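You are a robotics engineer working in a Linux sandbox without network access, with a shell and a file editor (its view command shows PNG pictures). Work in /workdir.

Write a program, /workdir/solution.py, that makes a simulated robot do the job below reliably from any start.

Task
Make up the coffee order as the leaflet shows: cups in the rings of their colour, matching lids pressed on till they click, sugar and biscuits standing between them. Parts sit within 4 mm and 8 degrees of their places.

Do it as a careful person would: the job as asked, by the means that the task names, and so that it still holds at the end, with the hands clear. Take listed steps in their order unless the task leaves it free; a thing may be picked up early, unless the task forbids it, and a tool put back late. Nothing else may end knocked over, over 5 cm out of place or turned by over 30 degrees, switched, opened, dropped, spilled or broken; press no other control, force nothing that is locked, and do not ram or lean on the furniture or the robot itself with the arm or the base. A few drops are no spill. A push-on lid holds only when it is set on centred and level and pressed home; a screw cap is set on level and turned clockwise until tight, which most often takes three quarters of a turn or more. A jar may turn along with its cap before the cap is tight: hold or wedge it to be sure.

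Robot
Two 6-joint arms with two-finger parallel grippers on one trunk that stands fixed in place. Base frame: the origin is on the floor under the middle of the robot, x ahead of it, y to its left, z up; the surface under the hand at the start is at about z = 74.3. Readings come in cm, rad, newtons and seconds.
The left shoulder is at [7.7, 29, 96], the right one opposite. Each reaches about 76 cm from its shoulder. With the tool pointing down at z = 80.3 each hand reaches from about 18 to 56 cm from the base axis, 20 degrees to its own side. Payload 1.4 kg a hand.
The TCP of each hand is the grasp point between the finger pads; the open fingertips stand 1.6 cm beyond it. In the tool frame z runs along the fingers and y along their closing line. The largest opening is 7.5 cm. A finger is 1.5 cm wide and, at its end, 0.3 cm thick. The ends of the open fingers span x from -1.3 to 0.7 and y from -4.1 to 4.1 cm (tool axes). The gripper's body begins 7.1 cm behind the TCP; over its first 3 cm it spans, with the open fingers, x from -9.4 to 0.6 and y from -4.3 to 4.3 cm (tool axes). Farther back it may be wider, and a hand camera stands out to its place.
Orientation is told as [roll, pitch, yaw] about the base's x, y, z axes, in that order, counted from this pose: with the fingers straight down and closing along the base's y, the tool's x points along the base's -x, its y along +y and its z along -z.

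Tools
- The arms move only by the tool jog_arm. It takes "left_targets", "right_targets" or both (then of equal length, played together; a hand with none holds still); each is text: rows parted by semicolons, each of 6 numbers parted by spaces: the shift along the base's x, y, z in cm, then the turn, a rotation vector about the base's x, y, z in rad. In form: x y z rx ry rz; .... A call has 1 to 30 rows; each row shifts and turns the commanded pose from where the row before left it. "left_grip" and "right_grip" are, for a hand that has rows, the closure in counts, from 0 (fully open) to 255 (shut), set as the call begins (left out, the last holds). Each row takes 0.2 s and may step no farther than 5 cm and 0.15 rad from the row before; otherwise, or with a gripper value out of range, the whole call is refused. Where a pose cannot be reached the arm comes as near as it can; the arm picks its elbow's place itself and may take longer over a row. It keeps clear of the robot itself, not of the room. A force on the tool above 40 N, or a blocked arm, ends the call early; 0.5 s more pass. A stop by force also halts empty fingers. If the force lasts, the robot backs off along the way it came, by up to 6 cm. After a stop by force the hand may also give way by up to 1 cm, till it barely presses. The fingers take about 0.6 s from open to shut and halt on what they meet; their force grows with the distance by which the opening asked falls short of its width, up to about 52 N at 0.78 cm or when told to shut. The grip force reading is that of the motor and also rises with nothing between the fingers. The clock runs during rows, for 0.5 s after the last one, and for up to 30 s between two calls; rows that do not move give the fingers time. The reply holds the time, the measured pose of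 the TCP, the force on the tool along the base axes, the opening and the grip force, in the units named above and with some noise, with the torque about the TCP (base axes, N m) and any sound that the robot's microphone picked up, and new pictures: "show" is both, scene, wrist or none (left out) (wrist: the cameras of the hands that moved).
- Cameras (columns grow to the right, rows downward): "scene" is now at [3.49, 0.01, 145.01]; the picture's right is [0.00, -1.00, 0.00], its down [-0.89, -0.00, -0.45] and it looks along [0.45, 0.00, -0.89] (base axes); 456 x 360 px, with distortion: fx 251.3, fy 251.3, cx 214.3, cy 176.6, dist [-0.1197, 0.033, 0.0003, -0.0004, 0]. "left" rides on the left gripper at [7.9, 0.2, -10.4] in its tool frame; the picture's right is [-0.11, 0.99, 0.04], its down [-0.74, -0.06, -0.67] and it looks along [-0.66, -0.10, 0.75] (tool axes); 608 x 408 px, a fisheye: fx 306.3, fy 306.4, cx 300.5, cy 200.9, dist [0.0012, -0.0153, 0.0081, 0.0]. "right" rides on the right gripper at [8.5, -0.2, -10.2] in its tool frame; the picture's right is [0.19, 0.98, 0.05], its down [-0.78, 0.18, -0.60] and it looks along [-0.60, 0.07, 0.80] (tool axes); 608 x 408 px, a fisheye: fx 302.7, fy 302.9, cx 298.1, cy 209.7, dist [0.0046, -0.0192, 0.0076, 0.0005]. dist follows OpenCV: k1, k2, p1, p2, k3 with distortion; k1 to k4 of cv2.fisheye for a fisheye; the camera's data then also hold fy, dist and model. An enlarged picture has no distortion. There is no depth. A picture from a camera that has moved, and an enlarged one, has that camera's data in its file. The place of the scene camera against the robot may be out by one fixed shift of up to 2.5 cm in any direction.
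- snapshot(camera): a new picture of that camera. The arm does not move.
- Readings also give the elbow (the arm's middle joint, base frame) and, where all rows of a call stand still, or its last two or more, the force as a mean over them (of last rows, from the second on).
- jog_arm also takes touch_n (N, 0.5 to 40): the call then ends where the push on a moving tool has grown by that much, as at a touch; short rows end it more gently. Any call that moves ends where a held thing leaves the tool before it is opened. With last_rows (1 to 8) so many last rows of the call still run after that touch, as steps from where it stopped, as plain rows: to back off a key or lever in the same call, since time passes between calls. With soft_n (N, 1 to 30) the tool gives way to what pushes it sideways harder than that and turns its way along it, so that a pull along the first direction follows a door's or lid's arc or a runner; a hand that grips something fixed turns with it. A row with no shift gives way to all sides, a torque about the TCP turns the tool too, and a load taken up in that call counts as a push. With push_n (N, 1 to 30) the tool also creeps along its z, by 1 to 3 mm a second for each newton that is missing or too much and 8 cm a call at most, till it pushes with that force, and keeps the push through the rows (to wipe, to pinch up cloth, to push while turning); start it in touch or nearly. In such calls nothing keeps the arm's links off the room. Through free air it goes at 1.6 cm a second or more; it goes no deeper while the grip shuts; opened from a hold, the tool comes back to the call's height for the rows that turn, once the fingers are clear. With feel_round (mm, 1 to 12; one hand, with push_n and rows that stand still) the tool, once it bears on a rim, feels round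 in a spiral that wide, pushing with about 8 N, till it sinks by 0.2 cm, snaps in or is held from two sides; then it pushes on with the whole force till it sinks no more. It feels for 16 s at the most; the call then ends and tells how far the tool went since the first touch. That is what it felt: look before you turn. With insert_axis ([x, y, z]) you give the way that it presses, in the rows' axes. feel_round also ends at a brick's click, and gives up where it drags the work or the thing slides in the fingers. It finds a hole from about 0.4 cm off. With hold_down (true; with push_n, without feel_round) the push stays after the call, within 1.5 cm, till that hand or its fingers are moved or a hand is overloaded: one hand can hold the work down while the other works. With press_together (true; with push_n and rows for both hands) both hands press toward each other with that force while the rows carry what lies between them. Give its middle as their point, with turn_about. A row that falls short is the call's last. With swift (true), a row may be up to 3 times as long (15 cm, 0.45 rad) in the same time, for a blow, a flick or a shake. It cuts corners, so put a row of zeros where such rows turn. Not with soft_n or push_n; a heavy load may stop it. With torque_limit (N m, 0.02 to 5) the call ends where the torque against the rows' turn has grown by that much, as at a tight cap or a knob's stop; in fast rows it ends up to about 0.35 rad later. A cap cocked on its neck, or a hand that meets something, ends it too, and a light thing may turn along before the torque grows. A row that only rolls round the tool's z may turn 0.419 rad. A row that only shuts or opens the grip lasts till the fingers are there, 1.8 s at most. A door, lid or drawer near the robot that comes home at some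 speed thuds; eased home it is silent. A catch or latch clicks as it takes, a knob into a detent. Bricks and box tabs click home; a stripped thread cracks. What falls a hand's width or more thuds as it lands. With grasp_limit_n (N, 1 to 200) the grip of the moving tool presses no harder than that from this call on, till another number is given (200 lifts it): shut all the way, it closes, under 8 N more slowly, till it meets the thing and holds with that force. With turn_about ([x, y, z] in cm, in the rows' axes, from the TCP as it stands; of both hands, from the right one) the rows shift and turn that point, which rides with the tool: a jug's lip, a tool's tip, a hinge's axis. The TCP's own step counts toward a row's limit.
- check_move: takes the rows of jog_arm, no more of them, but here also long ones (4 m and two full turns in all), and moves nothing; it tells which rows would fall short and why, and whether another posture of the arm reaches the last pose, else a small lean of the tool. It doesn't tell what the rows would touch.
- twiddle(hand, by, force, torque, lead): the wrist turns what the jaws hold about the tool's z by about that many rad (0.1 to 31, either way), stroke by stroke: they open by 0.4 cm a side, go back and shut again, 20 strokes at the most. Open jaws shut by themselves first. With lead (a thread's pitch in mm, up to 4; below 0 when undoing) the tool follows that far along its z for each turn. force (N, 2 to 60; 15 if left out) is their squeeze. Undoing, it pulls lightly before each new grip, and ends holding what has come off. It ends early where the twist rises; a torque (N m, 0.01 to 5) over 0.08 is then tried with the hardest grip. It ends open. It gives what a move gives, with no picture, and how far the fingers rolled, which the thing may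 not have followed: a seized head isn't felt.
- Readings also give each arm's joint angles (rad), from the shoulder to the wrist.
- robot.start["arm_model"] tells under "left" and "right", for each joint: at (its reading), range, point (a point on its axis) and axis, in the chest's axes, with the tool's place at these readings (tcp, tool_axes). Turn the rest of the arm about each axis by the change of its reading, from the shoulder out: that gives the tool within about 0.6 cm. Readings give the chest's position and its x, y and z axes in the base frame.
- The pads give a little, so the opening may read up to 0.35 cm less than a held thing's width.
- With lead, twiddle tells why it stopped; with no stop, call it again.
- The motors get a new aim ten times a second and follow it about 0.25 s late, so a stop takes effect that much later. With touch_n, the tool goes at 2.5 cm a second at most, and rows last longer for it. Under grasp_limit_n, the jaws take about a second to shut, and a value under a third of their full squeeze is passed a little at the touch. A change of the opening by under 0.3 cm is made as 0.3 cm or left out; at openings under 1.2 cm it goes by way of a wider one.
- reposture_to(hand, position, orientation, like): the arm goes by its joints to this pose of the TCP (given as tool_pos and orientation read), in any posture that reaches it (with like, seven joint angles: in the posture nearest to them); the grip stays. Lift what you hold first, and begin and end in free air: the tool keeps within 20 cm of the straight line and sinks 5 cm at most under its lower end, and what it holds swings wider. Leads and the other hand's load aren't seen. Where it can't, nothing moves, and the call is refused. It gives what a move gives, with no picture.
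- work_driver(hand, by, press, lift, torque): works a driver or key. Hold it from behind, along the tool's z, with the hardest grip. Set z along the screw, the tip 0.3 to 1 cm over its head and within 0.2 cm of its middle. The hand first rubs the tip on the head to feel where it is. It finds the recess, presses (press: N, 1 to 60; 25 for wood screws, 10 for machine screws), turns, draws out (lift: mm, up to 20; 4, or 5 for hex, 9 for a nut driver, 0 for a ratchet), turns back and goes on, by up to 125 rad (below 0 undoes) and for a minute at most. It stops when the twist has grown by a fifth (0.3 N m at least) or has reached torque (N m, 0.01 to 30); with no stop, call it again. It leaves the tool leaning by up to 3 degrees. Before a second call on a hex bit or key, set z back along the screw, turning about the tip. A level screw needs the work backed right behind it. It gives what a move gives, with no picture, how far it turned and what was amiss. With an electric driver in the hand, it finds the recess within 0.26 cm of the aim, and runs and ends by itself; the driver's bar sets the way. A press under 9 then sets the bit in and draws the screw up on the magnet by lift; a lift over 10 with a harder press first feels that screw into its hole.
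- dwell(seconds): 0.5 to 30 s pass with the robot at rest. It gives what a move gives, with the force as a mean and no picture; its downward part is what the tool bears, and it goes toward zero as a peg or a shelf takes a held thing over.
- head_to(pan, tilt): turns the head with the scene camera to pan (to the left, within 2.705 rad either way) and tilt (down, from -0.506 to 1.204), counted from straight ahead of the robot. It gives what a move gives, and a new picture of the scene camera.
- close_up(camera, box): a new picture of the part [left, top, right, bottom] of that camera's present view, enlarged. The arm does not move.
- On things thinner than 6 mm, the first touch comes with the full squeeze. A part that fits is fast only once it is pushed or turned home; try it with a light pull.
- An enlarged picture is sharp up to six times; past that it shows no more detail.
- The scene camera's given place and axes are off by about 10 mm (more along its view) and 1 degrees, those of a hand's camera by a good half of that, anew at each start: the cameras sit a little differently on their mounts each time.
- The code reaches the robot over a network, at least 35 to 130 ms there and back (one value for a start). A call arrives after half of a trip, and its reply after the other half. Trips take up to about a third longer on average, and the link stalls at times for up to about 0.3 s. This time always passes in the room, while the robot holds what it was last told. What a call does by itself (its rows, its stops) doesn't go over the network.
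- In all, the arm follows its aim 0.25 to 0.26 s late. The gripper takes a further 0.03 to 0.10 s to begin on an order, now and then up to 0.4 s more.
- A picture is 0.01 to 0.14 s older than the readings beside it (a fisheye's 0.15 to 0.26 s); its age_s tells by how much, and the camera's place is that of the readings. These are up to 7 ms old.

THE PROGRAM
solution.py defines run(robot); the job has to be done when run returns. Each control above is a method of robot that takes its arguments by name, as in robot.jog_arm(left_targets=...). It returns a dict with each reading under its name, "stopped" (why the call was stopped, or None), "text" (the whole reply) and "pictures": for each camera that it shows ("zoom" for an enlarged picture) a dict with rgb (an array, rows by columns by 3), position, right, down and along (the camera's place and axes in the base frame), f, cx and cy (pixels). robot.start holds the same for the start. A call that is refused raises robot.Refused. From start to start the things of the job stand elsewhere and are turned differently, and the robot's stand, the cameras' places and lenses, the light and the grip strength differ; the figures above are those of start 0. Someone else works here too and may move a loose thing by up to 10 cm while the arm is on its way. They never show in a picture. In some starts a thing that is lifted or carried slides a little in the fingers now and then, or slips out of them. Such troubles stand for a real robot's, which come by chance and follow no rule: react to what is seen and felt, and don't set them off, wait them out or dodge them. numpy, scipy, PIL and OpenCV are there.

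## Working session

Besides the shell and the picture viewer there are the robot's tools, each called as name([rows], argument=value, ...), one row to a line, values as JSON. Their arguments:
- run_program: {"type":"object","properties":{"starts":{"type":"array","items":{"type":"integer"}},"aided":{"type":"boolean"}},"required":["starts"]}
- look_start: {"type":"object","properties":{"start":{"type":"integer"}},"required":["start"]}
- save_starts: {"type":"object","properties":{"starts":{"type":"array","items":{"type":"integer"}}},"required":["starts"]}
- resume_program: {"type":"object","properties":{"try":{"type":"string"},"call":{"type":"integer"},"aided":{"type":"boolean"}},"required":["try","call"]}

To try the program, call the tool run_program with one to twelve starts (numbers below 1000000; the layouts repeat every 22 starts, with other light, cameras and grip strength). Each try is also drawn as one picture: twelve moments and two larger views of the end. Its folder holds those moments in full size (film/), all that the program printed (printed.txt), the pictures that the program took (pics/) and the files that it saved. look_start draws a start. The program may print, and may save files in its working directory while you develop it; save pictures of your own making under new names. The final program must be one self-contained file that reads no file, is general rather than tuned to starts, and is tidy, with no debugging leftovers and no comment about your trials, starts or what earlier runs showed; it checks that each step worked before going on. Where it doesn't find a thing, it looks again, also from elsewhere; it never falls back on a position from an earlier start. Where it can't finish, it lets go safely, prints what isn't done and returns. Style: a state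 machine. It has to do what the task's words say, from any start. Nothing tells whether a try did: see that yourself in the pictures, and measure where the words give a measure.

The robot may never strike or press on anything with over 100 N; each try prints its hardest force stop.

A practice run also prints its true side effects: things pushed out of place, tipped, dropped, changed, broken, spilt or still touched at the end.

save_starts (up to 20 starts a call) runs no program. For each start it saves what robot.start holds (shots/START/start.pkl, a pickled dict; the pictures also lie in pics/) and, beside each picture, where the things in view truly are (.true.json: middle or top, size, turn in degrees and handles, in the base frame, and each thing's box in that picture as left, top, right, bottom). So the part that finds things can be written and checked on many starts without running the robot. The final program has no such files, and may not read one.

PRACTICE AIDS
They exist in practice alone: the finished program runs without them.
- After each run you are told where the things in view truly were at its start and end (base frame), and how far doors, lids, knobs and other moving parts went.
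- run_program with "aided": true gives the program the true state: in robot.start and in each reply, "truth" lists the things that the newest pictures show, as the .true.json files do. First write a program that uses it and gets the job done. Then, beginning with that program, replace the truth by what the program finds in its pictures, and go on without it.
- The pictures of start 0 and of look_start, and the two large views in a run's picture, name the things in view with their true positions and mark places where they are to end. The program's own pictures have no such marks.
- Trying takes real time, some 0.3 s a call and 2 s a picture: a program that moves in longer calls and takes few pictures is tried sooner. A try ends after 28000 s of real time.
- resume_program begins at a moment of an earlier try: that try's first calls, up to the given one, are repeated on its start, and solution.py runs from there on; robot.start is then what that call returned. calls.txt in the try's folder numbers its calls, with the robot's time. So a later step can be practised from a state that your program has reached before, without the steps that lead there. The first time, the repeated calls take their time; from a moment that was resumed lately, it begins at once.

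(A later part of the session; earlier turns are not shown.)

```bash
cd /workdir; cat parts/1_base.py parts/2_shapes.py
```

```text
"""Make up the coffee order: cups, lids, sugar sticks and biscuits go into the carrier.

Every thing is found by fitting its outline to the edges in a picture. The arms and the
cameras are first calibrated against the pattern on the carrier; from then on all poses
are 4 x 4 matrices in that calibrated frame. Lengths are in cm and angles in rad.
"""
import itertools
from collections import Counter
from dataclasses import dataclass, replace
from enum import Enum, auto

import cv2
import numpy as np
from numpy.linalg import inv, norm
from scipy.optimize import least_squares
from scipy.spatial import ConvexHull
from scipy.spatial.transform import Rotation

DEG = np.pi / 180
UP = np.array([0.0, 0.0, 1.0])
FINGERS_DOWN = np.diag([-1.0, 1.0, -1.0])


# ---------------------------------------------------------------- poses

def frame(rotation=np.eye(3), position=(0, 0, 0)):
    pose = np.eye(4)
    pose[:3, :3], pose[:3, 3] = rotation, position
    return pose


def turn(vector):
    return cv2.Rodrigues(np.array(vector, float))[0]


def upright(position, yaw=0.0):
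    return frame(turn(yaw * UP), position)


def nudged(pose, step):
    """The pose shifted by step[:3] and turned about its own origin by step[3:]."""
    return frame(turn(step[3:]) @ pose[:3, :3], pose[:3, 3] + step[:3])


def shifted(pose, shift):
    return frame(pose[:3, :3], pose[:3, 3] + shift)


def gap(goal, pose):
    """The step that takes pose to goal."""
    rotation = Rotation.from_matrix(goal[:3, :3] @ pose[:3, :3].T)
    return np.r_[goal[:3, 3] - pose[:3, 3], rotation.as_rotvec()]


def put(pose, points):
    return np.asarray(points, float) @ pose[:3, :3].T + pose[:3, 3]


def unit(vectors):
    return vectors / np.maximum(norm(vectors, axis=-1, keepdims=True), 1e-12)


def bearing(vector):
    return np.arctan2(vector[1], vector[0])


def yaw_of(pose):
    return bearing(pose[:, 0])


def tilt_of(pose):
    return np.arccos(np.clip(pose[2, 2], -1, 1))


def wrapped(angle, period=2 * np.pi):
    return (angle + period / 2) % period - period / 2


def tool_axes(heading, lean, roll=0.0):
    """The fingers point down, leaning toward the heading, and close across it."""
    return turn([0, 0, heading]) @ turn([0, -lean, 0]) @ turn([roll, 0, 0]) @ FINGERS_DOWN


def lattice(xs, ys, zs):
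    return np.array(list(itertools.product(xs, ys, zs)), float)


# ---------------------------------------------------------------- pictures

class View:
    """A picture with its lens and the pose of its camera."""

    def __init__(self, picture):
        self.rgb = cv2.GaussianBlur(np.asarray(picture["rgb"], np.float32), (0, 0), 0.7)
        self.size = np.array(self.rgb.shape[1::-1])
        axes = np.array([picture["right"], picture["down"], picture["along"]]).T
        self.told = self.pose = frame(Rotation.from_matrix(axes).as_matrix(), picture["position"])
        self.focal = np.array([picture["f"], picture.get("fy", picture["f"])])
        self.centre = np.array([picture["cx"], picture["cy"]])
        self.fisheye = picture.get("model") == "fisheye"
        self.dist = picture.get("dist", np.zeros(4))
        self.gradients = {}

    def project(self, points):
        local = (np.asarray(points, float) - self.pose[:3, 3]) @ self.pose[:3, :3]
        k = self.dist
        if self.fisheye:
            radius = norm(local[..., :2], axis=-1, keepdims=True) + 1e-9
            angle = np.arctan2(radius, local[..., 2:])
            flat = local[..., :2] / radius * angle * np.polyval([*k[3::-1], 1], angle ** 2)
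        else:
            flat = local[..., :2] / np.maximum(local[..., 2:], 0.1)
            if k[0]:
                flat = flat * np.polyval([k[1], k[0], 1], (flat ** 2).sum(axis=-1, keepdims=True))
        return flat * self.focal + self.centre

    def shows(self, pixels, border=3):
        return np.all((pixels > border) & (pixels < self.size - 1 - border), axis=-1)

    def pixels_per_cm(self, point):
        return self.focal[0] / norm(point - self.pose[:3, 3], axis=-1)

    def sample(self, pixels, image=None):
        """Values of the picture, or of an image like it, at a 2-D array of pixels."""
        image = self.rgb if image is None else image
        return cv2.remap(image, pixels.astype(np.float32), None, cv2.INTER_LINEAR,
                         borderMode=cv2.BORDER_REPLICATE)

    def gradient(self, blur):
        """Colour steps across columns and across rows, spread over so many pixels."""
        blur = max(1, round(blur))
        if blur not in self.gradients:
            soft = cv2.GaussianBlur(self.rgb, (0, 0), blur)
            self.gradients[blur] = [np.gradient(soft, axis=axis) * 2.5 * blur for axis in (1, 0)]
        return self.gradients[blur]

    def box_round(self, points):
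        pixels = self.project(points)
        low = np.clip(pixels.min(axis=0), 0, self.size - 40)
        high = np.clip(pixels.max(axis=0), low + 40, self.size)
        return [float(value) for value in (*low, *high)]


# ---------------------------------------------------------------- shapes

# A tint weighs red, green and blue so that the inside of an outline scores above its outside.
ANY = (0.0, 0.0, 0.0)
DARK = (-0.5, -0.3, -0.2)
LIGHT = (0.1, 0.3, 0.6)
YELLOW = (0.0, 0.7, -0.7)
RED = (0.7, -0.7, 0.0)
BROWN = (0.7, 0.0, -0.7)

# Sizes of the set at scale 1; the scale itself is measured.
CARRIER_HALF, CARRIER_TOP, CARRIER_FLOOR = (12.2, 9.0), 3.0, 0.4
RING_AT, RING_RADIUS, WELL_RADIUS = (7.8, 4.6), 3.5, 2.7
SLOT_AT, SLOT_HALF = 6.2, (1.625, 0.925)
HOLE_AT, HOLE_RADIUS = 2.1, 0.7
CADDY_HALF, CADDY_TOP, CADDY_FLOOR, POCKET_AT = (5.8, 2.2), 2.6, 0.6, 3.0
CUP_RADIUS, CUP_HEIGHT = 3.12, 6.14
LID_RADIUS, LID_SHOULDER, DOME_RADIUS, LID_HEIGHT = 3.33, 0.58, 2.66, 1.59
STICK_RADIUS, STICK_LENGTH = 0.615, 7.4
BISCUIT_HALF, BISCUIT_LENGTH, BISCUIT_BANDS = (1.5, 0.8), 7.2, ((0.11, 0.42), (6.69, 7.09))

OPENING = 7.5
FINGERTIP = 1.6


def circle(radius, z, count=48, centre=(0, 0)):
    angles = np.arange(count) * 2 * np.pi / count
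    return np.c_[centre[0] + radius * np.cos(angles), centre[1] + radius * np.sin(angles),
                 np.full(count, z)]


def rectangle(half, z, centre=(0, 0)):
    corners = np.array([(1, 1), (-1, 1), (-1, -1), (1, -1)]) * half + centre
    return np.c_[corners, np.full(4, z)]


def revolved(profile, count=48):
    return np.vstack([circle(radius, z, count) for radius, z in profile])


def edge_samples(start, end, spacing, face_a, face_b, inside, tint):
    """Rows of: point, direction, normals of the two faces that meet, inner point, tint."""
    count = max(1, round(norm(end - start) / spacing))
    return [(start + (end - start) * (i + 0.5) / count, unit(end - start), face_a, face_b,
             inside, tint) for i in range(count)]


class Solid:
    """A convex part of a thing. With no tint it only hides what lies behind it."""

    def __init__(self, corners, tint=None, spacing=0.4):
        self.corners = corners = np.asarray(corners, float)
        hull = ConvexHull(corners)
        self.planes = np.unique(hull.equations.round(5), axis=0)
        faces, rows = hull.equations[:, :3], []
        for a, neighbours in enumerate(hull.neighbors if tint else []):
            for across, b in enumerate(neighbours):
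                if a < b and faces[a] @ faces[b] < 0.99999:
                    start, end = corners[np.delete(hull.simplices[a], across)]
                    rows += edge_samples(start, end, spacing, faces[a], faces[b],
                                         corners.mean(axis=0), tint)
        self.edges = np.reshape(rows, (-1, 6, 3))

    def crossed(self, eye, points, margin, reach=1.0):
        """Whether the line from the eye to each point meets the solid grown by the margin."""
        room = margin - self.planes[:, :3] @ eye - self.planes[:, 3]
        rate = (points - eye) @ self.planes[:, :3].T + 1e-12
        enter = np.where(rate < 0, room / rate, 0).max(axis=1)
        leave = np.where(rate > 0, room / rate, reach).min(axis=1)
        return enter < np.minimum(leave, reach)

    def distance(self, points):
        return (points @ self.planes[:, :3].T + self.planes[:, 3]).max(axis=-1)


class Shape:
    """Solids, and marks: closed lines that run anticlockwise on a face, each with its tint."""

    def __init__(self, solids, marks=(), looseness=0.035):
        self.solids, self.looseness = solids, looseness
        self.corners = np.vstack([solid.corners for solid in solids])
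        rows = []
        for line, tint in marks:
            face = unit(np.cross(line[1] - line[0], line[2] - line[1]))
            for start, end in zip(line, np.roll(line, 1, axis=0)):
                rows += edge_samples(start, end, 0.4, face, np.zeros(3), line.mean(axis=0), tint)
        self.marks = np.reshape(rows, (-1, 6, 3))

    def outline(self, eye):
        """The edge samples that show from the eye: the silhouette and the marks."""
        shown = []
        for owner, edges in [(solid, solid.edges) for solid in self.solids] + [(None, self.marks)]:
            facing = np.einsum("nfk,nk->nf", edges[:, 2:4], eye - edges[:, 0]) > 0
            edges = edges[facing[:, 0] != facing[:, 1]]
            for solid in self.solids:
                if solid is not owner:
                    margin, reach = (-0.03, 1.0) if owner is None else (0.01, 2.0)
                    edges = edges[~solid.crossed(eye, edges[:, 0], margin, reach)]
            shown.append(edges)
        return np.vstack(shown)


def carrier_shape():
    marks = []
    for side in (1, -1):
        for end, tint in ((1, LIGHT), (-1, DARK)):
            centre = (end * RING_AT[0], side * RING_AT[1])
            marks.append((circle(RING_RADIUS, CARRIER_TOP, 48, centre), tint))
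        marks.append((rectangle(SLOT_HALF, CARRIER_TOP, (0, side * SLOT_AT)), DARK))
        marks.append((circle(HOLE_RADIUS, CARRIER_TOP, 20, (0, side * HOLE_AT)), DARK))
    block = np.vstack([rectangle(CARRIER_HALF, z) for z in (0, CARRIER_TOP)])
    return Shape([Solid(block, BROWN, 1.2)], marks)


def cup_shape():
    wall = revolved([(2.28, 0), (CUP_RADIUS - 0.1, CUP_HEIGHT - 0.22)])
    rim = revolved([(CUP_RADIUS - 0.08, CUP_HEIGHT - 0.22), (CUP_RADIUS, CUP_HEIGHT - 0.1),
                    (CUP_RADIUS, CUP_HEIGHT)])
    return Shape([Solid(wall, ANY), Solid(rim, ANY)])


def lid_shape(tint):
    skirt = revolved([(LID_RADIUS, 0), (LID_RADIUS - 0.05, LID_SHOULDER)])
    dome = revolved([(DOME_RADIUS + 0.15, LID_SHOULDER), (DOME_RADIUS - 0.12, LID_HEIGHT)])
    return Shape([Solid(skirt, tint), Solid(dome, tint)])


def stick_shape(round_up_to, looseness):
    """A sugar stick. Fingers flatten it for good, so a held one is round only at its foot."""
    profile = [(0.4, 0), (STICK_RADIUS, 0.32), (STICK_RADIUS, round_up_to - 0.32),
               (0.4, round_up_to)]
    solids = [Solid(revolved(profile, 20), YELLOW, 0.2)]
    if round_up_to < STICK_LENGTH:
        solids.append(Solid(revolved([(0.65, round_up_to - 0.4), (0.65, STICK_LENGTH)], 20)))
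    return Shape(solids, looseness=looseness)


def biscuit_shape():
    (x, y), bevel, foot = BISCUIT_HALF, 0.15, BISCUIT_BANDS[0][1]
    body = [rectangle(half, z) for half in ((x, y - bevel), (x - bevel, y))
            for z in (foot, BISCUIT_LENGTH - bevel)]
    body.append(rectangle((x - bevel, y - bevel), BISCUIT_LENGTH))
    seam = lattice((-x, x), (-y, y), (0, foot))
    bands = [np.array([(1.3, y, low), (-1.3, y, low), (-1.3, y, high), (1.3, y, high)])
             for low, high in BISCUIT_BANDS]
    return Shape([Solid(np.vstack(body), RED, 0.25), Solid(seam)],
                 [(band * (side, side, 1), LIGHT) for band in bands for side in (1, -1)])


# Cross-sections of a finger in tool axes: z, x from, x to, thickness.
FINGER = [(FINGERTIP, -0.57, 0.6, 0.285), (-1.0, -2.6, 0.72, 0.66), (-3.6, -5.4, 0.7, 1.7),
          (-5.6, -9.2, 0.6, 2.6)]


def finger_shape(side):
    def section(z, back, front, thickness):
        return lattice((back, front), (0, side * thickness), (z,))
    return Shape([Solid(np.vstack([section(*a), section(*b)])) for a, b in zip(FINGER, FINGER[1:])])


def fingertips_shape():
    """The ends of the two open fingers."""
    solids = []
    for side in (1, -1):
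        for i, solid in enumerate(finger_shape(side).solids):
            corners = solid.corners + (0, side * OPENING / 2, 0)
            solids.append(Solid(corners, None if i else DARK, 0.07))
    return Shape(solids)


SHAPES = {
    "carrier": carrier_shape(),
    "black cup": cup_shape(), "white cup": cup_shape(),
    "black lid": lid_shape(DARK), "white lid": lid_shape(ANY),
    "sugar stick": stick_shape(STICK_LENGTH, 0.2), "held stick": stick_shape(4.4, 0.05),
    "biscuit": biscuit_shape(),
    "caddy": Shape([Solid(np.vstack([rectangle(CADDY_HALF, z) for z in (0, CADDY_TOP)]), BROWN)]),
    "left finger": finger_shape(1), "right finger": finger_shape(-1),
    "palm": Shape([Solid(lattice((-9.4, 0.6), (-6.5, 6.5), (-8.5, -5.6)))]),
    "fingertips": fingertips_shape(),
}


@dataclass(eq=False)
class Thing:
    """A shape at a pose; the origin is the middle of its foot. A fit adds how well it matched."""
    name: str
    pose: np.ndarray
    scale: float = 1.0
    match: float = 0.0
    seen: int = 0
    doubt: np.ndarray = None

    @property
    def kind(self):
        return self.name.split()[-1]

    @property
    def position(self):
        return self.pose[:3, 3]

    def world(self, points):
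        return put(self.pose, np.multiply(points, self.scale))

    def local(self, points):
        return (points - self.position) @ self.pose[:3, :3] / self.scale

    def corners(self):
        return self.world(SHAPES[self.name].corners)

    def moved(self, motion):
        return replace(self, pose=motion @ self.pose)

    def distance(self, points):
        local = self.local(points)
        return self.scale * np.min([s.distance(local) for s in SHAPES[self.name].solids], axis=0)

    def hides(self, eye, points):
        eye, points = self.local(eye), self.local(points)
        return np.any([s.crossed(eye, points, 0.12) for s in SHAPES[self.name].solids], axis=0)


# ---------------------------------------------------------------- fitting outlines

def doubts(across, height, tilt=0.0, yaw=0.0):
    """The covariance of a pose that is uncertain by so many cm and degrees."""
    spread = [across, across, height, tilt * DEG, tilt * DEG, yaw * DEG]
    return np.diag(np.maximum(spread, 1e-5) ** 2)


def outline(view, thing, screens=()):
    """Points of the thing's outline that no screen hides, their pixels, normals and tints."""
    eye = view.pose[:3, 3]
    edges = SHAPES[thing.name].outline(thing.local(eye))
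    edges = edges[view.shows(view.project(thing.world(edges[:, 0])))]
    for screen in screens:
        edges = edges[~screen.hides(eye, thing.world(edges[:, 0]))]
    points = thing.world(edges[:, 0])
    pixels = view.project(points)
    along = unit(view.project(thing.world(edges[:, 0] + 0.01 * edges[:, 1])) - pixels)
    inward = view.project(thing.world(0.99 * edges[:, 0] + 0.01 * edges[:, 4])) - pixels
    normals = along[:, ::-1] * (1, -1)
    normals *= np.where((normals * inward).sum(axis=1) > 0, -1, 1)[:, None]
    return points, pixels, normals, edges[:, 5]


def edge_strength(steps, tints):
    """How well outward colour steps (points x places x rgb) suit the tint of each point."""
    tinted = -np.einsum("npk,nk->np", steps, tints)
    return np.where(tints.any(axis=1)[:, None], tinted, 0.6 * norm(steps, axis=2))


def sweep(view, thing, shifts, blur, screens=()):
    """For each shift of the thing, the share of its outline that lies within blur of an edge."""
    points, _, normals, tints = outline(view, thing, screens)
    if len(points) < 10:
        return np.zeros(len(shifts))
    stride = 1 + len(points) // 80
    points, normals, tints = points[::stride], normals[::stride], tints[::stride]
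    pixels = view.project(points[:, None] + shifts)
    across, down = view.gradient(blur * view.pixels_per_cm(thing.position))
    steps = (view.sample(pixels, across) * normals[:, None, :1]
             + view.sample(pixels, down) * normals[:, None, 1:])
    return (np.tanh(edge_strength(steps, tints) / 20) * view.shows(pixels)).mean(axis=0)


def nearest_edges(view, pixels, normals, tints, window):
    """Offsets along the normals to the best edges within the window, and which are real."""
    offsets = np.arange(-np.ceil(window) - 1.5, np.ceil(window) + 1.6, 0.5)
    colours = view.sample(pixels[:, None] + normals[:, None] * offsets[:, None])
    strength = edge_strength(colours[:, 4:] - colours[:, :-4], tints)
    before, here, after = strength[:, :-2], strength[:, 1:-1], strength[:, 2:]
    peaks = np.where((here >= before) & (here > after) & (here > 3), here, 0)
    offsets = offsets[3:-3]
    best = (np.sqrt(peaks) * np.exp(-0.5 * (offsets / window) ** 2)).argmax(axis=1)
    at = np.arange(len(pixels)), best
    bend = np.minimum(before[at] - 2 * here[at] + after[at], -1e-6)
    return offsets[best] + np.clip(0.25 * (before[at] - after[at]) / bend, -0.5, 0.5), peaks[at] > 0


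def pulls(view, thing, screens, window):
    """A row for each point of the outline: how a step of the thing moves it, how far off its edge
    lies, how far that was sought and whether it is real. The unit is what counts as a hit."""
    points, pixels, normals, tints = outline(view, thing, screens)
    if not len(points):
        return np.zeros((0, 9))
    per_cm = view.pixels_per_cm(thing.position)
    close = np.hypot(0.9, SHAPES[thing.name].looseness * per_cm)
    reach = np.full(len(points), max(window * per_cm, 2 * close))
    offsets, real = nearest_edges(view, pixels, normals, tints, reach[0])
    slopes = (view.project(points[:, None] + 0.01 * np.eye(3)) - pixels[:, None]) / 0.01
    pull = np.einsum("nak,nk->na", slopes, normals)
    return np.c_[np.c_[pull, np.cross(points - thing.position, pull), offsets, reach] / close, real]


def fit(views, thing, doubt, screens=(), window=0.4):
    """The thing moved onto the edges of one or more views, as far as the doubt about it allows."""
    prior, firmness = thing.pose, inv(doubt)
    for share in (1, 0.7, 0.5, 0.35, 0.25, 0.2):
        rows = np.vstack([pulls(view, thing, screens, share * window) for view in np.ravel(views)])
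        if len(rows) < 12:
            return replace(thing, match=0.0, seen=0)
        jacobian, (offsets, reach, real) = rows[:, :6], rows[:, 6:].T
        step, back = np.zeros(6), gap(prior, thing.pose)
        for spread in (reach, reach / 2, reach / 4, reach / 5):
            weights = real / (1 + ((offsets - jacobian @ step) / spread) ** 2)
            doubt = inv(jacobian.T @ (jacobian * weights[:, None]) + firmness)
            step = doubt @ (jacobian.T @ (weights * offsets) + firmness @ back)
        hits = real * (abs(offsets - jacobian @ step) < 1)
        thing = replace(thing, pose=nudged(thing.pose, step), match=hits.mean(), seen=hits.sum(),
                        doubt=doubt)
    return thing


def seek(views, thing, radius, doubt, screens=(), axes=np.eye(3), depths=(0,), angles=(0,)):
    """The best fit within the radius along two axes, at depths along and angles about the third."""
    spacing = max(0.12, radius / 16)
    span = np.arange(-radius, radius + spacing / 2, spacing)
    shifts = lattice(span, span, depths) @ axes.T
    starts = []
    for angle in angles:
        turned = replace(thing, pose=nudged(thing.pose, np.r_[0, 0, 0, angle * axes[:, 2]]))
        scores = sum(sweep(view, turned, shifts, 0.7 * spacing, screens)
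                     for view in np.ravel(views))
        for _ in range(2):
            best = scores.argmax()
            starts.append((scores[best], shifted(turned.pose, shifts[best])))
            scores[norm(shifts - shifts[best], axis=1) < 3 * spacing] = -1
    starts.sort(key=lambda start: -start[0])
    fits = [fit(views, replace(thing, pose=pose), doubt, screens) for _, pose in starts[:3]]
    return max(fits, key=lambda found: found.match * np.sqrt(found.seen))


def scan(view, thing, spots, turns, screens, count):
    """The best fits of the thing at the spots, in one of the turns, with their clearness."""
    spots = spots[view.shows(view.project(spots))]
    if not len(spots):
        return []
    tiles = (spots[:, :2] // 14) @ (1, 100)
    scores = np.zeros((len(turns), len(spots)))
    for (i, rotation), tile in itertools.product(enumerate(turns), np.unique(tiles)):
        near = spots[tiles == tile]
        sample = replace(thing, pose=frame(rotation, near.mean(axis=0)))
        scores[i, tiles == tile] = sweep(view, sample, near - sample.position, 0.35)
    found = []
    for _ in range(count):
        i, best = np.unravel_index(scores.argmax(), scores.shape)
        scores[:, norm(spots - spots[best], axis=1) < 3] = -1
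        candidate = seek(view, replace(thing, pose=frame(turns[i], spots[best])), 0.8,
                         doubts(1, 0.05, 0, 15 * (len(turns) > 1)), screens)
        if candidate.seen > 12:
            found.append((clearness(view, candidate, screens), candidate))
    return found


def clearness(view, thing, screens=()):
    """How sharply the outline stands out, from 0 to 1; each third of it has to show."""
    points, pixels, normals, tints = outline(view, thing, screens)
    inside, outside = view.sample(np.array([pixels - 1.5 * normals, pixels + 1.5 * normals]))
    strength = np.tanh(edge_strength((outside - inside)[:, None], tints)[:, 0] / 15)
    thirds = [max(part.mean(), 0) for part in np.array_split(strength[points[:, 2].argsort()], 3)]
    share = len(points) / len(SHAPES[thing.name].outline(thing.local(view.pose[:3, 3])))
    return thing.match * np.sqrt(min(thirds) * np.mean(thirds) * share)


def looks_right(view, thing, screens=()):
    """Whether a cup or lid is as dark as its name says, and its top as plain as it should be."""
    points, pixels, normals, _ = outline(view, thing, screens)
    steps = normals * view.pixels_per_cm(thing.position)
    inside, outside = view.sample(np.array([pixels - 0.3 * steps, pixels + 1.2 * steps])).mean(2)
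    shade = np.median(inside[points[:, 2] <= np.quantile(points[:, 2], 0.25)]) / np.median(outside)
    top, black = (CUP_HEIGHT - 0.5, 0.3) if thing.kind == "cup" else (LID_HEIGHT, 0.6)
    disc = thing.world(revolved([(0.6, top), (1.2, top), (1.8, top)], 12))
    for screen in screens:
        disc = disc[~screen.hides(view.pose[:3, 3], disc)]
    if len(disc) < 6 or (shade < black) != ("black" in thing.name):
        return False
    return np.ptp(np.quantile(view.sample(view.project(disc)[None]).mean(2), (0.1, 0.9))) < 50


def shade_and_warmth(rgb):
    rgb = rgb.astype(np.float32) + 12
    warmth = (rgb[..., 0] - rgb[..., 2]) / (rgb[..., 0] + rgb[..., 2])
    return np.dstack([np.sqrt(rgb.mean(axis=2) / 255), 1.2 * warmth])


def carrier_pattern(yaw, scale, cell):
    """How the empty carrier looks from above, with rows along x and columns along y."""
    span = np.arange(-16, 16.01, cell) / scale
    u, v = np.meshgrid(span, span, indexing="ij")
    x, y = u * np.cos(yaw) + v * np.sin(yaw), abs(v * np.cos(yaw) - u * np.sin(yaw))
    from_ring = np.hypot(abs(x) - RING_AT[0], y - RING_AT[1])
    rgb = np.full(x.shape + (3,), 150)
    rgb[(abs(x) < CARRIER_HALF[0]) & (y < CARRIER_HALF[1])] = (200, 165, 105)
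    rgb[(from_ring < RING_RADIUS) & (x > 0)] = 245
    rgb[(from_ring < RING_RADIUS) & (x < 0)] = 60
    rgb[from_ring < WELL_RADIUS] = (70, 50, 25)
    rgb[np.hypot(x, y - HOLE_AT) < HOLE_RADIUS] = (20, 12, 5)
    rgb[(abs(x) < SLOT_HALF[0]) & (abs(y - SLOT_AT) < SLOT_HALF[1])] = (20, 12, 5)
    return shade_and_warmth(rgb)


def find_carrier(view, guess, radius, yaws, screens=()):
    """The carrier within the radius of the guess, turned from it by about one of the yaws."""
    cell = 0.4
    top, eye = guess.world(CARRIER_TOP * UP), view.pose[:3, 3]
    span = np.arange(-radius - 16, radius + 16.01, cell)
    pixels = view.project(top + lattice(span, span, (0,)).reshape(len(span), -1, 3))
    plan = shade_and_warmth(view.sample(pixels))
    plan[~view.shows(pixels)] = plan.mean(axis=(0, 1))
    starts = []
    for yaw, zoom in itertools.product(yaw_of(guess.pose) + yaws, (0.88, 0.94, 1, 1.06, 1.13)):
        pattern = carrier_pattern(yaw, zoom * guess.scale, cell)
        _, score, _, (column, row) = cv2.minMaxLoc(cv2.matchTemplate(plan, pattern, cv2.TM_CCOEFF_NORMED))
        middle = eye + (top + (row * cell - radius, column * cell - radius, 0) - eye) / zoom
        starts.append((score, upright(middle - guess.scale * CARRIER_TOP * UP, yaw)))
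    starts.sort(key=lambda start: -start[0])
    fits = []
    for _, pose in starts[:4]:
        rough = fit(view, replace(guess, pose=pose), doubts(2, 2, 4, 4), screens, window=0.9)
        fits.append(fit(view, rough, doubts(2, 2, 4, 4), screens))
    return max(fits, key=lambda found: found.seen)
```

```bash
cd /workdir; cat parts/3_arm.py parts/4_plan.py
```

```text
# ---------------------------------------------------------------- the robot

SHOULDER = np.array([6.0, 30.0, 96.0])
# From each joint to the next, and the axis of each joint, with the forearm level and ahead.
LINKS = np.array([(2, 0, 0), (0, 0, 26.4), (24.5, 0, 6), (7.4, 0, 0), (0, 0, 0), (16.63, 0, -4.4)])
AXES = np.eye(3)[[2, 1, 1, 1, 2, 0]]
TOOL_AHEAD = turn([0, np.pi / 2, 0])
WRIST_LIMITS = np.array([1.536, 1.536, 2.059])
# Spread of an arm's errors: joint offsets, joint gains, sag, its base and its camera's turn.
ARM_DOUBT = np.r_[np.array([1.5, 2.5, 2.5, 3, 2, 3]) * DEG, [0.015] * 6,
                  np.array([0.02, 0.02, 0.05]) * DEG, 1.5, 1.5, 0.8, DEG, DEG, [0.5 * DEG] * 4]
JOINT_STIFFNESS = 100 * np.array([80, 80, 80, 10, 10, 10])
# How far the command of a joint may lead it to either side before the joint follows.
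JOINT_PLAY = 0.001 * np.array([4, 5, 3, 4.5, 3.5, 2.5])
HAND_CAMERA = np.array([9.2, 0.0, -11.0])
HEAD_DOUBT = np.array([1.6, 1.6, 2.0, DEG, DEG, DEG])


def counts(width):
    return int(round(255 * (1 - np.clip(width / OPENING, 0, 1))))


class Link:
    """The robot's controls, with its newest readings and a count of the snaps that it heard."""

    def __init__(self, robot):
        self.robot = robot
        self.readings = robot.start
        self.snaps = 0

    def call(self, control, **arguments):
        reply = getattr(self.robot, control)(**arguments)
        if "left_tool_pos" in reply:
            self.readings = reply
        self.snaps += any(sound in str(reply.get("heard")) for sound in ("snap", "click"))
        return reply

    def picture(self, camera, box=None):
        if box is None:
            return View(self.call("snapshot", camera=camera)["pictures"][camera])
        return View(self.call("close_up", camera=camera, box=box)["pictures"]["zoom"])


class Head:
    """The scene camera."""

    def __init__(self, link):
        self.link = link
        self.doubt, self.errors = HEAD_DOUBT, np.zeros(6)
        self.lens = View(link.readings["pictures"]["scene"])

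    def turn_to(self, pan, tilt):
        self.lens = self.corrected(View(self.link.call("head_to", pan=pan, tilt=tilt)["pictures"]["scene"]))

    def camera_pose(self, told):
        return nudged(told, self.errors)

    def corrected(self, view):
        view.pose = self.camera_pose(view.told)
        return view

    def look(self, points=None):
        box = None if points is None else self.corrected(self.lens).box_round(points)
        return self.corrected(self.link.picture("scene", box))


class Arm:
    """One arm with its hand camera. Poses are true ones, unless they are called told."""

    def __init__(self, link, name):
        self.link, self.name = link, name
        self.side = 1 if name == "left" else -1
        self.shoulder = SHOULDER * (1, self.side, 1)
        self.doubt, self.errors = ARM_DOUBT, np.zeros(len(ARM_DOUBT))
        self.lens = View(link.readings["pictures"][name])
        self.told = self.command = self.read_pose()
        self.lead = np.zeros(6)
        self.mount = self.told_mount = inv(self.told) @ self.lens.told
        self.fingertips_match = 0.0

    # kinematics

    def joints(self, told):
        """The joint angles of a told pose, and the cm of reach that are left."""
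        axes = told[:3, :3] @ TOOL_AHEAD.T
        wrist = told[:3, 3] - axes @ LINKS[5] - self.shoulder
        swing = bearing(wrist)
        pitch, bend, roll = Rotation.from_matrix(turn(-swing * UP) @ axes).as_euler("YZX")
        out, _, up = turn(-swing * UP) @ wrist - LINKS[0] - turn([0, pitch, 0]) @ LINKS[3]
        upper, fore, span = norm(LINKS[1]), norm(LINKS[2]), np.hypot(out, up)
        fold = np.arccos(np.clip((span ** 2 - upper ** 2 - fore ** 2) / (2 * upper * fore), -1, 1))
        lift = np.arctan2(out, up) - np.arctan2(fore * np.sin(fold), upper + fore * np.cos(fold))
        elbow = fold - np.arctan2(LINKS[2, 0], LINKS[2, 2])
        return np.array([swing, lift, elbow, pitch - lift - elbow, bend, roll]), upper + fore - span

    def chain(self, angles):
        """The tool's pose and the joints' places, from the shoulder."""
        axes, places = np.eye(3), [np.zeros(3)]
        for angle, axis, link in zip(angles, AXES, LINKS):
            axes = axes @ turn(angle * axis)
            places.append(places[-1] + axes @ link)
        return frame(axes @ TOOL_AHEAD, places[-1]), np.array(places)

    def true_pose(self, told):
        offset, gain, sag, base = np.split(self.errors[:-3], [6, 12, 15])
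        angles, _ = self.joints(told)
        plain, places = self.chain(angles)
        levers = ((places[5] + places[6]) / 2 - places[1:4]) @ turn(angles[0] * UP)[:, 0]
        bent, _ = self.chain(angles * (1 + gain) + offset + np.r_[0, sag * levers, 0, 0])
        stand = frame(position=self.shoulder)
        return nudged(stand, base) @ bent @ inv(stand @ plain) @ told

    def told_for(self, pose):
        told = pose
        for _ in range(3):
            told = nudged(told, gap(pose, self.true_pose(told)))
        return told

    def slack(self, pose):
        """About how many cm the pose lies inside what the arm can take."""
        told = nudged(pose, gap(pose, self.true_pose(pose)))
        angles, reach = self.joints(told)
        camera = put(told, HAND_CAMERA)
        off_body = min(norm((camera - self.shoulder)[:2]) - 8.3, max(camera[0] - 18.8, camera[2] - 86.8))
        return min(reach, off_body, 12 * (WRIST_LIMITS - abs(angles[3:])).min(), 12 * (1.48 - angles[2]))

    def slopes(self):
        """For each joint, the step that the tool makes for a rad of its turn."""
        angles, _ = self.joints(self.told)
        pose, _ = self.chain(angles)
        return np.array([gap(self.chain(angles + row)[0], pose) for row in 1e-4 * np.eye(6)]) / 1e-4

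    # senses

    def reading(self, what):
        return self.link.readings[f"{self.name}_{what}"]

    def read_pose(self):
        roll, pitch, yaw = self.reading("orientation")
        return frame(tool_axes(yaw, -pitch, roll), self.reading("tool_pos"))

    def pose(self):
        return self.true_pose(self.told)

    def width(self):
        return self.reading("gripper_width")

    def camera_in_tool(self):
        return frame(turn(self.errors[-3:])) @ self.mount

    def camera_pose(self, told):
        return self.true_pose(told @ inv(self.told_mount)) @ self.camera_in_tool()

    def look(self, points=None):
        """The hand camera's whole picture, or an enlarged one round the points."""
        self.lens.pose = self.pose() @ self.camera_in_tool()
        view = self.link.picture(self.name, None if points is None else self.lens.box_round(points))
        view.pose, self.told = self.camera_pose(view.told), view.told @ inv(self.told_mount)
        return view

    def look_at(self, thing, margin):
        corners = thing.corners()[::2, None] + margin * lattice((-1, 1), (-1, 1), (-1, 0.5))
        return self.look(corners.reshape(-1, 3))

    def parts(self):
        """The fingers and the palm, as things that hide others."""
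        pose, half = self.pose(), self.width() / 2
        return [Thing("left finger", shifted(pose, half * pose[:3, 1])),
                Thing("right finger", shifted(pose, -half * pose[:3, 1])), Thing("palm", pose)]

    def find_fingertips(self):
        """Learn from the open fingertips in the picture how the camera sits on the hand."""
        view = self.look(put(self.pose(), lattice((-1, 1.5), (-6.2, 6.2), (-1, 2.6))))
        view.pose = self.told_mount
        doubt = doubts(0.7, 0.7, 0.4, 0.4)
        tips = seek(view, Thing("fingertips", np.eye(4)), 2.0, doubt, axes=view.pose[:3, :3],
                    depths=np.arange(-3, 3.1, 0.3))
        if tips.match > self.fingertips_match:
            self.fingertips_match, self.mount = tips.match, inv(tips.pose) @ self.told_mount

    # moves

    def play(self, rows, width=None, **options):
        """Play the rows; tells whether all of them ran."""
        options[f"{self.name}_targets"] = ";".join(" ".join(f"{value:.5f}" for value in row)
                                                   for row in rows)
        if width is not None:
            options[f"{self.name}_grip"] = counts(width)
        stopped = self.link.call("jog_arm", **options)["stopped"]
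        self.told = self.read_pose()
        for row in rows:
            before, self.command = self.command, nudged(self.command, row)
            turns = self.joints(self.command)[0] - self.joints(before)[0]
            self.lead = np.clip(self.lead + turns, -JOINT_PLAY, JOINT_PLAY)
        if stopped:
            self.command, self.lead = self.told, np.zeros(6)
        return not stopped

    def step(self, step, pace=4.0, rest=2, first=(), **options):
        """After the first rows, ease through the step at up to pace cm a row; then rest."""
        count = int(np.ceil(1.5 * max(norm(step[:3]) / pace, norm(step[3:]) / 0.13, 0.01)))
        along = np.linspace(0, 1, count + 1)
        rows = [*first, *np.outer(np.diff(along ** 2 * (3 - 2 * along)), step), *np.zeros((rest, 6))]
        return all(self.play(rows[i:i + 30], **options) for i in range(0, len(rows), 30))

    def move(self, goal, **options):
        """A long move, good to about a cm."""
        return self.step(gap(self.told_for(goal), self.command), **options)

    def face(self, place, heading, least_lean):
        """Take the tool to the place, as near to the heading and the lean as the arm allows."""
        outward = bearing(place - self.shoulder)
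        poses = [frame(tool_axes(np.clip(heading, outward - 1.2, outward + 1.2), lean * DEG), place)
                 for lean in range(least_lean, 50, 3)]
        self.move(max(poses, key=lambda pose: min(self.slack(pose), 1.0)), rest=3)

    def edge_to(self, goal, pace=1.2):
        """An exact move: each joint that turns back is also taken through its play."""
        told = self.told_for(goal)
        turns = self.joints(told)[0] - self.joints(self.told)[0]
        through = (np.sign(turns) * JOINT_PLAY - self.lead) * np.clip(abs(turns) / 0.0015, 0, 1)
        return self.step(gap(told, self.told), pace, first=[through @ self.slopes()])

    def edge_by(self, shift, pace=1.2):
        return self.edge_to(shifted(self.pose(), shift), pace)

    def lower(self, depth, stride, give):
        """Go straight down by the depth, or till held back by the give; tells the depth left."""
        bottom, ordered = self.pose()[2, 3] - depth, depth
        while depth > 0.06 and depth - ordered < give:
            down = np.clip(depth, 0.15, stride)
            ordered = ordered - down if self.edge_by(-down * UP) else -np.inf
            depth = self.pose()[2, 3] - bottom
        return depth

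    def wiggle(self, radius):
        """Take the command once round a level circle, so that a caught edge can slip in."""
        loop = np.vstack([np.zeros(3), circle(radius, 0, 10), (radius, 0, 0), np.zeros((3, 3))])
        self.play(np.diff(np.c_[loop, np.zeros_like(loop)], axis=0))

    def press(self, most):
        """Press straight down ever harder, up to so many N or till something snaps."""
        for force in np.arange(6, most + 1, 3.5):
            felt, slopes = np.array(self.reading("ft_force")), self.slopes()
            more = np.r_[np.clip(0.4 * felt[:2], -1, 1), -np.clip(force - felt[2], 2.5, 4.5)]
            bend = (slopes[:, :3] @ more / JOINT_STIFFNESS) @ slopes
            if not self.step(bend, pace=1.0) or self.link.snaps:
                break

    def relax(self):
        """Take the command back to where the tool is, so that it no longer presses."""
        self.step(gap(self.told, self.command), pace=1.0)

    def grip(self, width, **options):
        for _ in range(3):
            if self.play(np.zeros((5, 6)), width=width, **options):
                break

    def park(self):
        """Go aside, out of the head's view of the table, with the hand camera turned to it."""
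        aside = frame(tool_axes(-0.5 * self.side, 10 * DEG), (20, 48 * self.side, 100))
        for _ in range(3):
            if norm(gap(aside, self.pose())) > 3:
                self.move(aside, width=OPENING)
                self.command = self.told


class Calibration:
    """Finds the errors of the arms and the head, and the carrier's place and scale."""

    def __init__(self, carrier):
        self.carrier = carrier
        self.sightings = []

    def add(self, owner, view, found):
        spread = 4 * found.doubt + doubts(0.08, 0.08, 0.12, 0.12)
        self.sightings.append((owner, view.told, view.pose, found, np.linalg.cholesky(inv(spread)).T))

    def misfits(self):
        rows = []
        for owner, told, assumed, found, weight in self.sightings:
            relative = inv(owner.camera_pose(told)) @ self.carrier.pose
            relative[:3, 3] *= found.scale / self.carrier.scale
            rows.append(weight @ gap(assumed @ relative, found.pose))
        return np.array(rows)

    def solve(self):
        """Fit all errors to the sightings; gives the worst misfit in standard deviations."""
        owners = list(dict.fromkeys(sighting[0] for sighting in self.sightings))
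        ends = np.cumsum([5] + [len(owner.doubt) for owner in owners])

        def residuals(values):
            self.carrier = Thing("carrier", upright(values[:3], values[3] * DEG), values[4] / 50)
            for owner, part in zip(owners, np.split(values, ends)[1:]):
                owner.errors = part * owner.doubt
            return np.r_[self.misfits().ravel(), values[5:], (self.carrier.scale - 1) / 0.1]

        start = np.r_[self.carrier.position, yaw_of(self.carrier.pose) / DEG, 50 * self.carrier.scale,
                      np.concatenate([owner.errors / owner.doubt for owner in owners])]
        residuals(least_squares(residuals, start, max_nfev=5).x)
        return abs(self.misfits()).max()


# ---------------------------------------------------------------- planning

@dataclass(frozen=True)
class Handling:
    """How a kind of part is taken and put in; lengths are at scale 1."""
    height: float   # of the fingertips over the part's foot
    width: float    # of the part between them
    play: float     # how much wider they open
    shut_to: float  # the opening asked for in the grip
    squeeze: float  # N
    sway: float     # degrees by which the part may tilt in the grip
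    aim: float      # how nearly it has to be over its seat before it is lowered
    depth: float    # how far it sinks into its seat


WELL_DEPTH = CARRIER_TOP - CARRIER_FLOOR
# In the order of the leaflet's steps. A stick is soft, so it is held by a set opening.
HANDLING = {
    "cup": Handling(4.1, 6.03, 2.0, 0.0, 12, 0.5, 0.2, WELL_DEPTH),
    "lid": Handling(LID_SHOULDER + 0.1, 2 * DOME_RADIUS, 0.95, 0.0, 12, 0.5, 0.1, 0.45),
    "stick": Handling(4.4, 2 * STICK_RADIUS, 1.5, 0.85, 200, 4, 0.1, WELL_DEPTH),
    "biscuit": Handling(4.1, 2 * BISCUIT_HALF[0], 1.5, 0.0, 8, 2, 0.1, WELL_DEPTH),
}
TRAVEL_HEIGHT = 9.4
LEANS = np.array([20, 15, 25, 10, 30, 34, 38, 42, 46, 50, 54]) * DEG
HAND_POINTS = np.vstack([HAND_CAMERA + 1.2 * lattice((-1, 0, 1), (-1, 0, 1), (-1, 0, 1)),
                         lattice((1, 3, 5, 7), (-1, 1), (-11,)),
                         lattice((-9.4, -4.4, 0.6), (-6.5, -3, 0, 3, 6.5), (-6.5,))])


@dataclass(eq=False)
class Seat:
    """Where a part belongs, and the part once it is there; both in the carrier's axes."""
    name: str
    at: np.ndarray
    under: "Seat" = None
    part: Thing = None

    @property
    def kind(self):
        return self.name.split()[-1]

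    def is_ready(self):
        return not self.part and (not self.under or self.under.part)

    def pose(self, carrier):
        """Where the part's foot has to go. A lid goes where its cup really stands."""
        place = self.at * carrier.scale
        if self.under and self.under.part:
            place = np.r_[self.under.part.world(CUP_HEIGHT * UP)[:2], place[2]]
        return carrier.pose @ frame(position=place)


def seats_of_the_order():
    seats = []
    for side in (1, -1):
        for end, colour in ((1, "white"), (-1, "black")):
            cup = Seat(f"{colour} cup", np.array([end * RING_AT[0], side * RING_AT[1], CARRIER_FLOOR]))
            seats += [cup, Seat(f"{colour} lid", cup.at + (CUP_HEIGHT - HANDLING["lid"].depth) * UP, cup)]
        seats.append(Seat("sugar stick", np.array([0, side * HOLE_AT, CARRIER_FLOOR])))
        seats.append(Seat("biscuit", np.array([0, side * SLOT_AT, CARRIER_FLOOR])))
    return seats


@dataclass
class Plan:
    """An arm takes the part with the tool at grasp and leaves it at goal with the tool at release.

    A plan works if its merit is above 0. With no seat, the goal is a spot on the table.
    """
    merit: float = -np.inf
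    arm: Arm = None
    part: Thing = None
    goal: np.ndarray = None
    grasp: np.ndarray = None
    release: np.ndarray = None
    seat: Seat = None


def best_of(plans):
    return max(plans, key=lambda plan: plan.merit, default=Plan())


def opening_for(part):
    handling = HANDLING[part.kind]
    return min(OPENING, handling.width * part.scale + handling.play)


def tool_on(part, foot, heading, lean):
    """The tool's pose on the part when that stands at foot."""
    axes = tool_axes(heading, lean)
    on_axis = axes @ ((0.25, 0, FINGERTIP) if part.kind == "lid" else (-0.1, 0, 0.4))
    lowest = axes @ (0.6, 0, FINGERTIP)
    return frame(axes, foot + HANDLING[part.kind].height * part.scale * UP - np.r_[on_axis[:2], lowest[2]])


def clearance(tool, opening, obstacles):
    """The least distance from the fingers, the palm and the hand camera to the obstacles."""
    fingers = [lattice(np.linspace(back, front, 4), np.array([1, -1]) * (opening / 2 + thickness), (z,))
               for z, back, front, thickness in FINGER]
    points = put(tool, np.vstack(fingers + [HAND_POINTS]))
    near = [thing for thing in obstacles
            if thing.distance(tool[:3, 3]) < 18 and thing.corners()[:, 2].max() > points[:, 2].min() - 0.8]
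    return min([thing.distance(points).min() for thing in near], default=np.inf)


class Planner:
    """Chooses the arm and the stances of its hand among the things as they stand."""

    def __init__(self, arms, carrier, things):
        self.arms, self.carrier, self.things = arms, carrier, things

    def raised(self, tool, foot):
        """The tool's pose once it has lifted a part from foot to the height of travel."""
        return shifted(tool, (self.carrier.world(TRAVEL_HEIGHT * UP)[2] - foot[2]) * UP)

    def after(self, part, goal):
        things = [replace(part, pose=goal) if thing is part else thing for thing in self.things]
        return Planner(self.arms, self.carrier, things)

    def stance(self, arm, part, pose, lean):
        """The merit and the tool's pose of the best heading for the part at this pose."""
        foot = pose[:3, 3]
        outward = bearing(foot - arm.shoulder)
        obstacles = [thing for thing in self.things
                     if thing is not part and norm((thing.position - foot)[:2]) > 1]
        if part.kind == "biscuit":
            swerves = wrapped(yaw_of(pose) + np.array([90, -90]) * DEG - outward)
        else:
            swerves = np.arange(-96, 97, 12) * DEG
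        best = (-np.inf, None)
        for swerve in sorted(swerves, key=abs):
            merit = 2.0 - 0.5 * abs(swerve)
            tool = tool_on(part, foot, outward + swerve, lean)
            if merit > best[0]:
                merit = min(merit, arm.slack(self.raised(tool, foot)) - 0.4, arm.slack(tool) - 0.4)
            if merit > best[0]:
                merit = min(merit, 1.5 * (clearance(tool, opening_for(part), obstacles) - 0.3))
            if merit > best[0]:
                best = (merit, tool)
        return best

    def move(self, part, goal):
        """The best way to take the part to the goal."""
        best = Plan()
        for lean, arm in itertools.product(LEANS, self.arms):
            merit = 2.0 - abs(lean - LEANS[0]) / (25 * DEG)
            tools = []
            for pose in (part.pose, goal):
                if merit > best.merit:
                    ease, tool = self.stance(arm, part, pose, lean)
                    merit, tools = min(merit, ease), tools + [tool]
            if merit > best.merit:
                best = Plan(merit, arm, part, goal, *tools)
        return best

    def free_spots(self, part):
        """Spots between the things on the table where the part has room to stand."""
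        nearest = min(thing.position[0] for thing in self.things)
        spots = lattice(np.arange(np.clip(nearest, 30, 44), 50, 5), np.arange(-30, 31, 5),
                        (self.carrier.position[2],))
        for thing in self.things:
            if thing is not part:
                spots = spots[thing.distance(spots + UP) > 5.5]
        return spots

    def way_out(self, plan):
        """The plan changed so that the part is stood on the table."""
        lean = np.arccos(-plan.grasp[2, 2])
        plans = [replace(plan, merit=0, goal=plan.part.pose, release=plan.grasp, seat=None)]
        for spot in self.free_spots(plan.part):
            goal = upright(spot, bearing(spot - plan.arm.shoulder) + 90 * DEG)
            merit, release = self.stance(plan.arm, plan.part, goal, lean)
            plans.append(replace(plan, merit=merit, goal=goal, release=release, seat=None))
        return best_of(plans)

    def relay(self, part, goal):
        """The best move to a free spot from which the part can go on to the goal."""
        plans = []
        for spot in self.free_spots(part):
            first = self.move(part, upright(spot))
            if first.merit > best_of(plans).merit:
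                onward = self.after(part, first.goal).move(replace(part, pose=first.goal), goal)
                plans.append(replace(first, merit=min(first.merit, onward.merit)))
        return best_of(plans)

    def first_move(self, parts, seats):
        """The move of one of these like parts that also leaves a good move for the other."""
        plans = []
        for part, seat in itertools.product(parts, seats):
            plan = replace(self.move(part, seat.pose(self.carrier)), seat=seat)
            later = [self.after(part, plan.goal).move(other, place.pose(self.carrier)).merit
                     for other, place in itertools.product(parts, seats)
                     if plan.merit > 0 and other is not part and place is not seat]
            worth = [min(plan.merit, 1.0)] + [np.clip(merit, -1.0, 1.0) for merit in later]
            plans.append((plan.merit > 0, min(worth) + 0.1 * (plan.merit + sum(worth[1:])), plan))
        plan = max(plans, key=lambda entry: entry[:2])[2]
        if plan.merit < 0.3 and plan.seat.kind in ("cup", "lid"):
            plan = best_of([plan, self.relay(plan.part, plan.goal)])
        return plan
```

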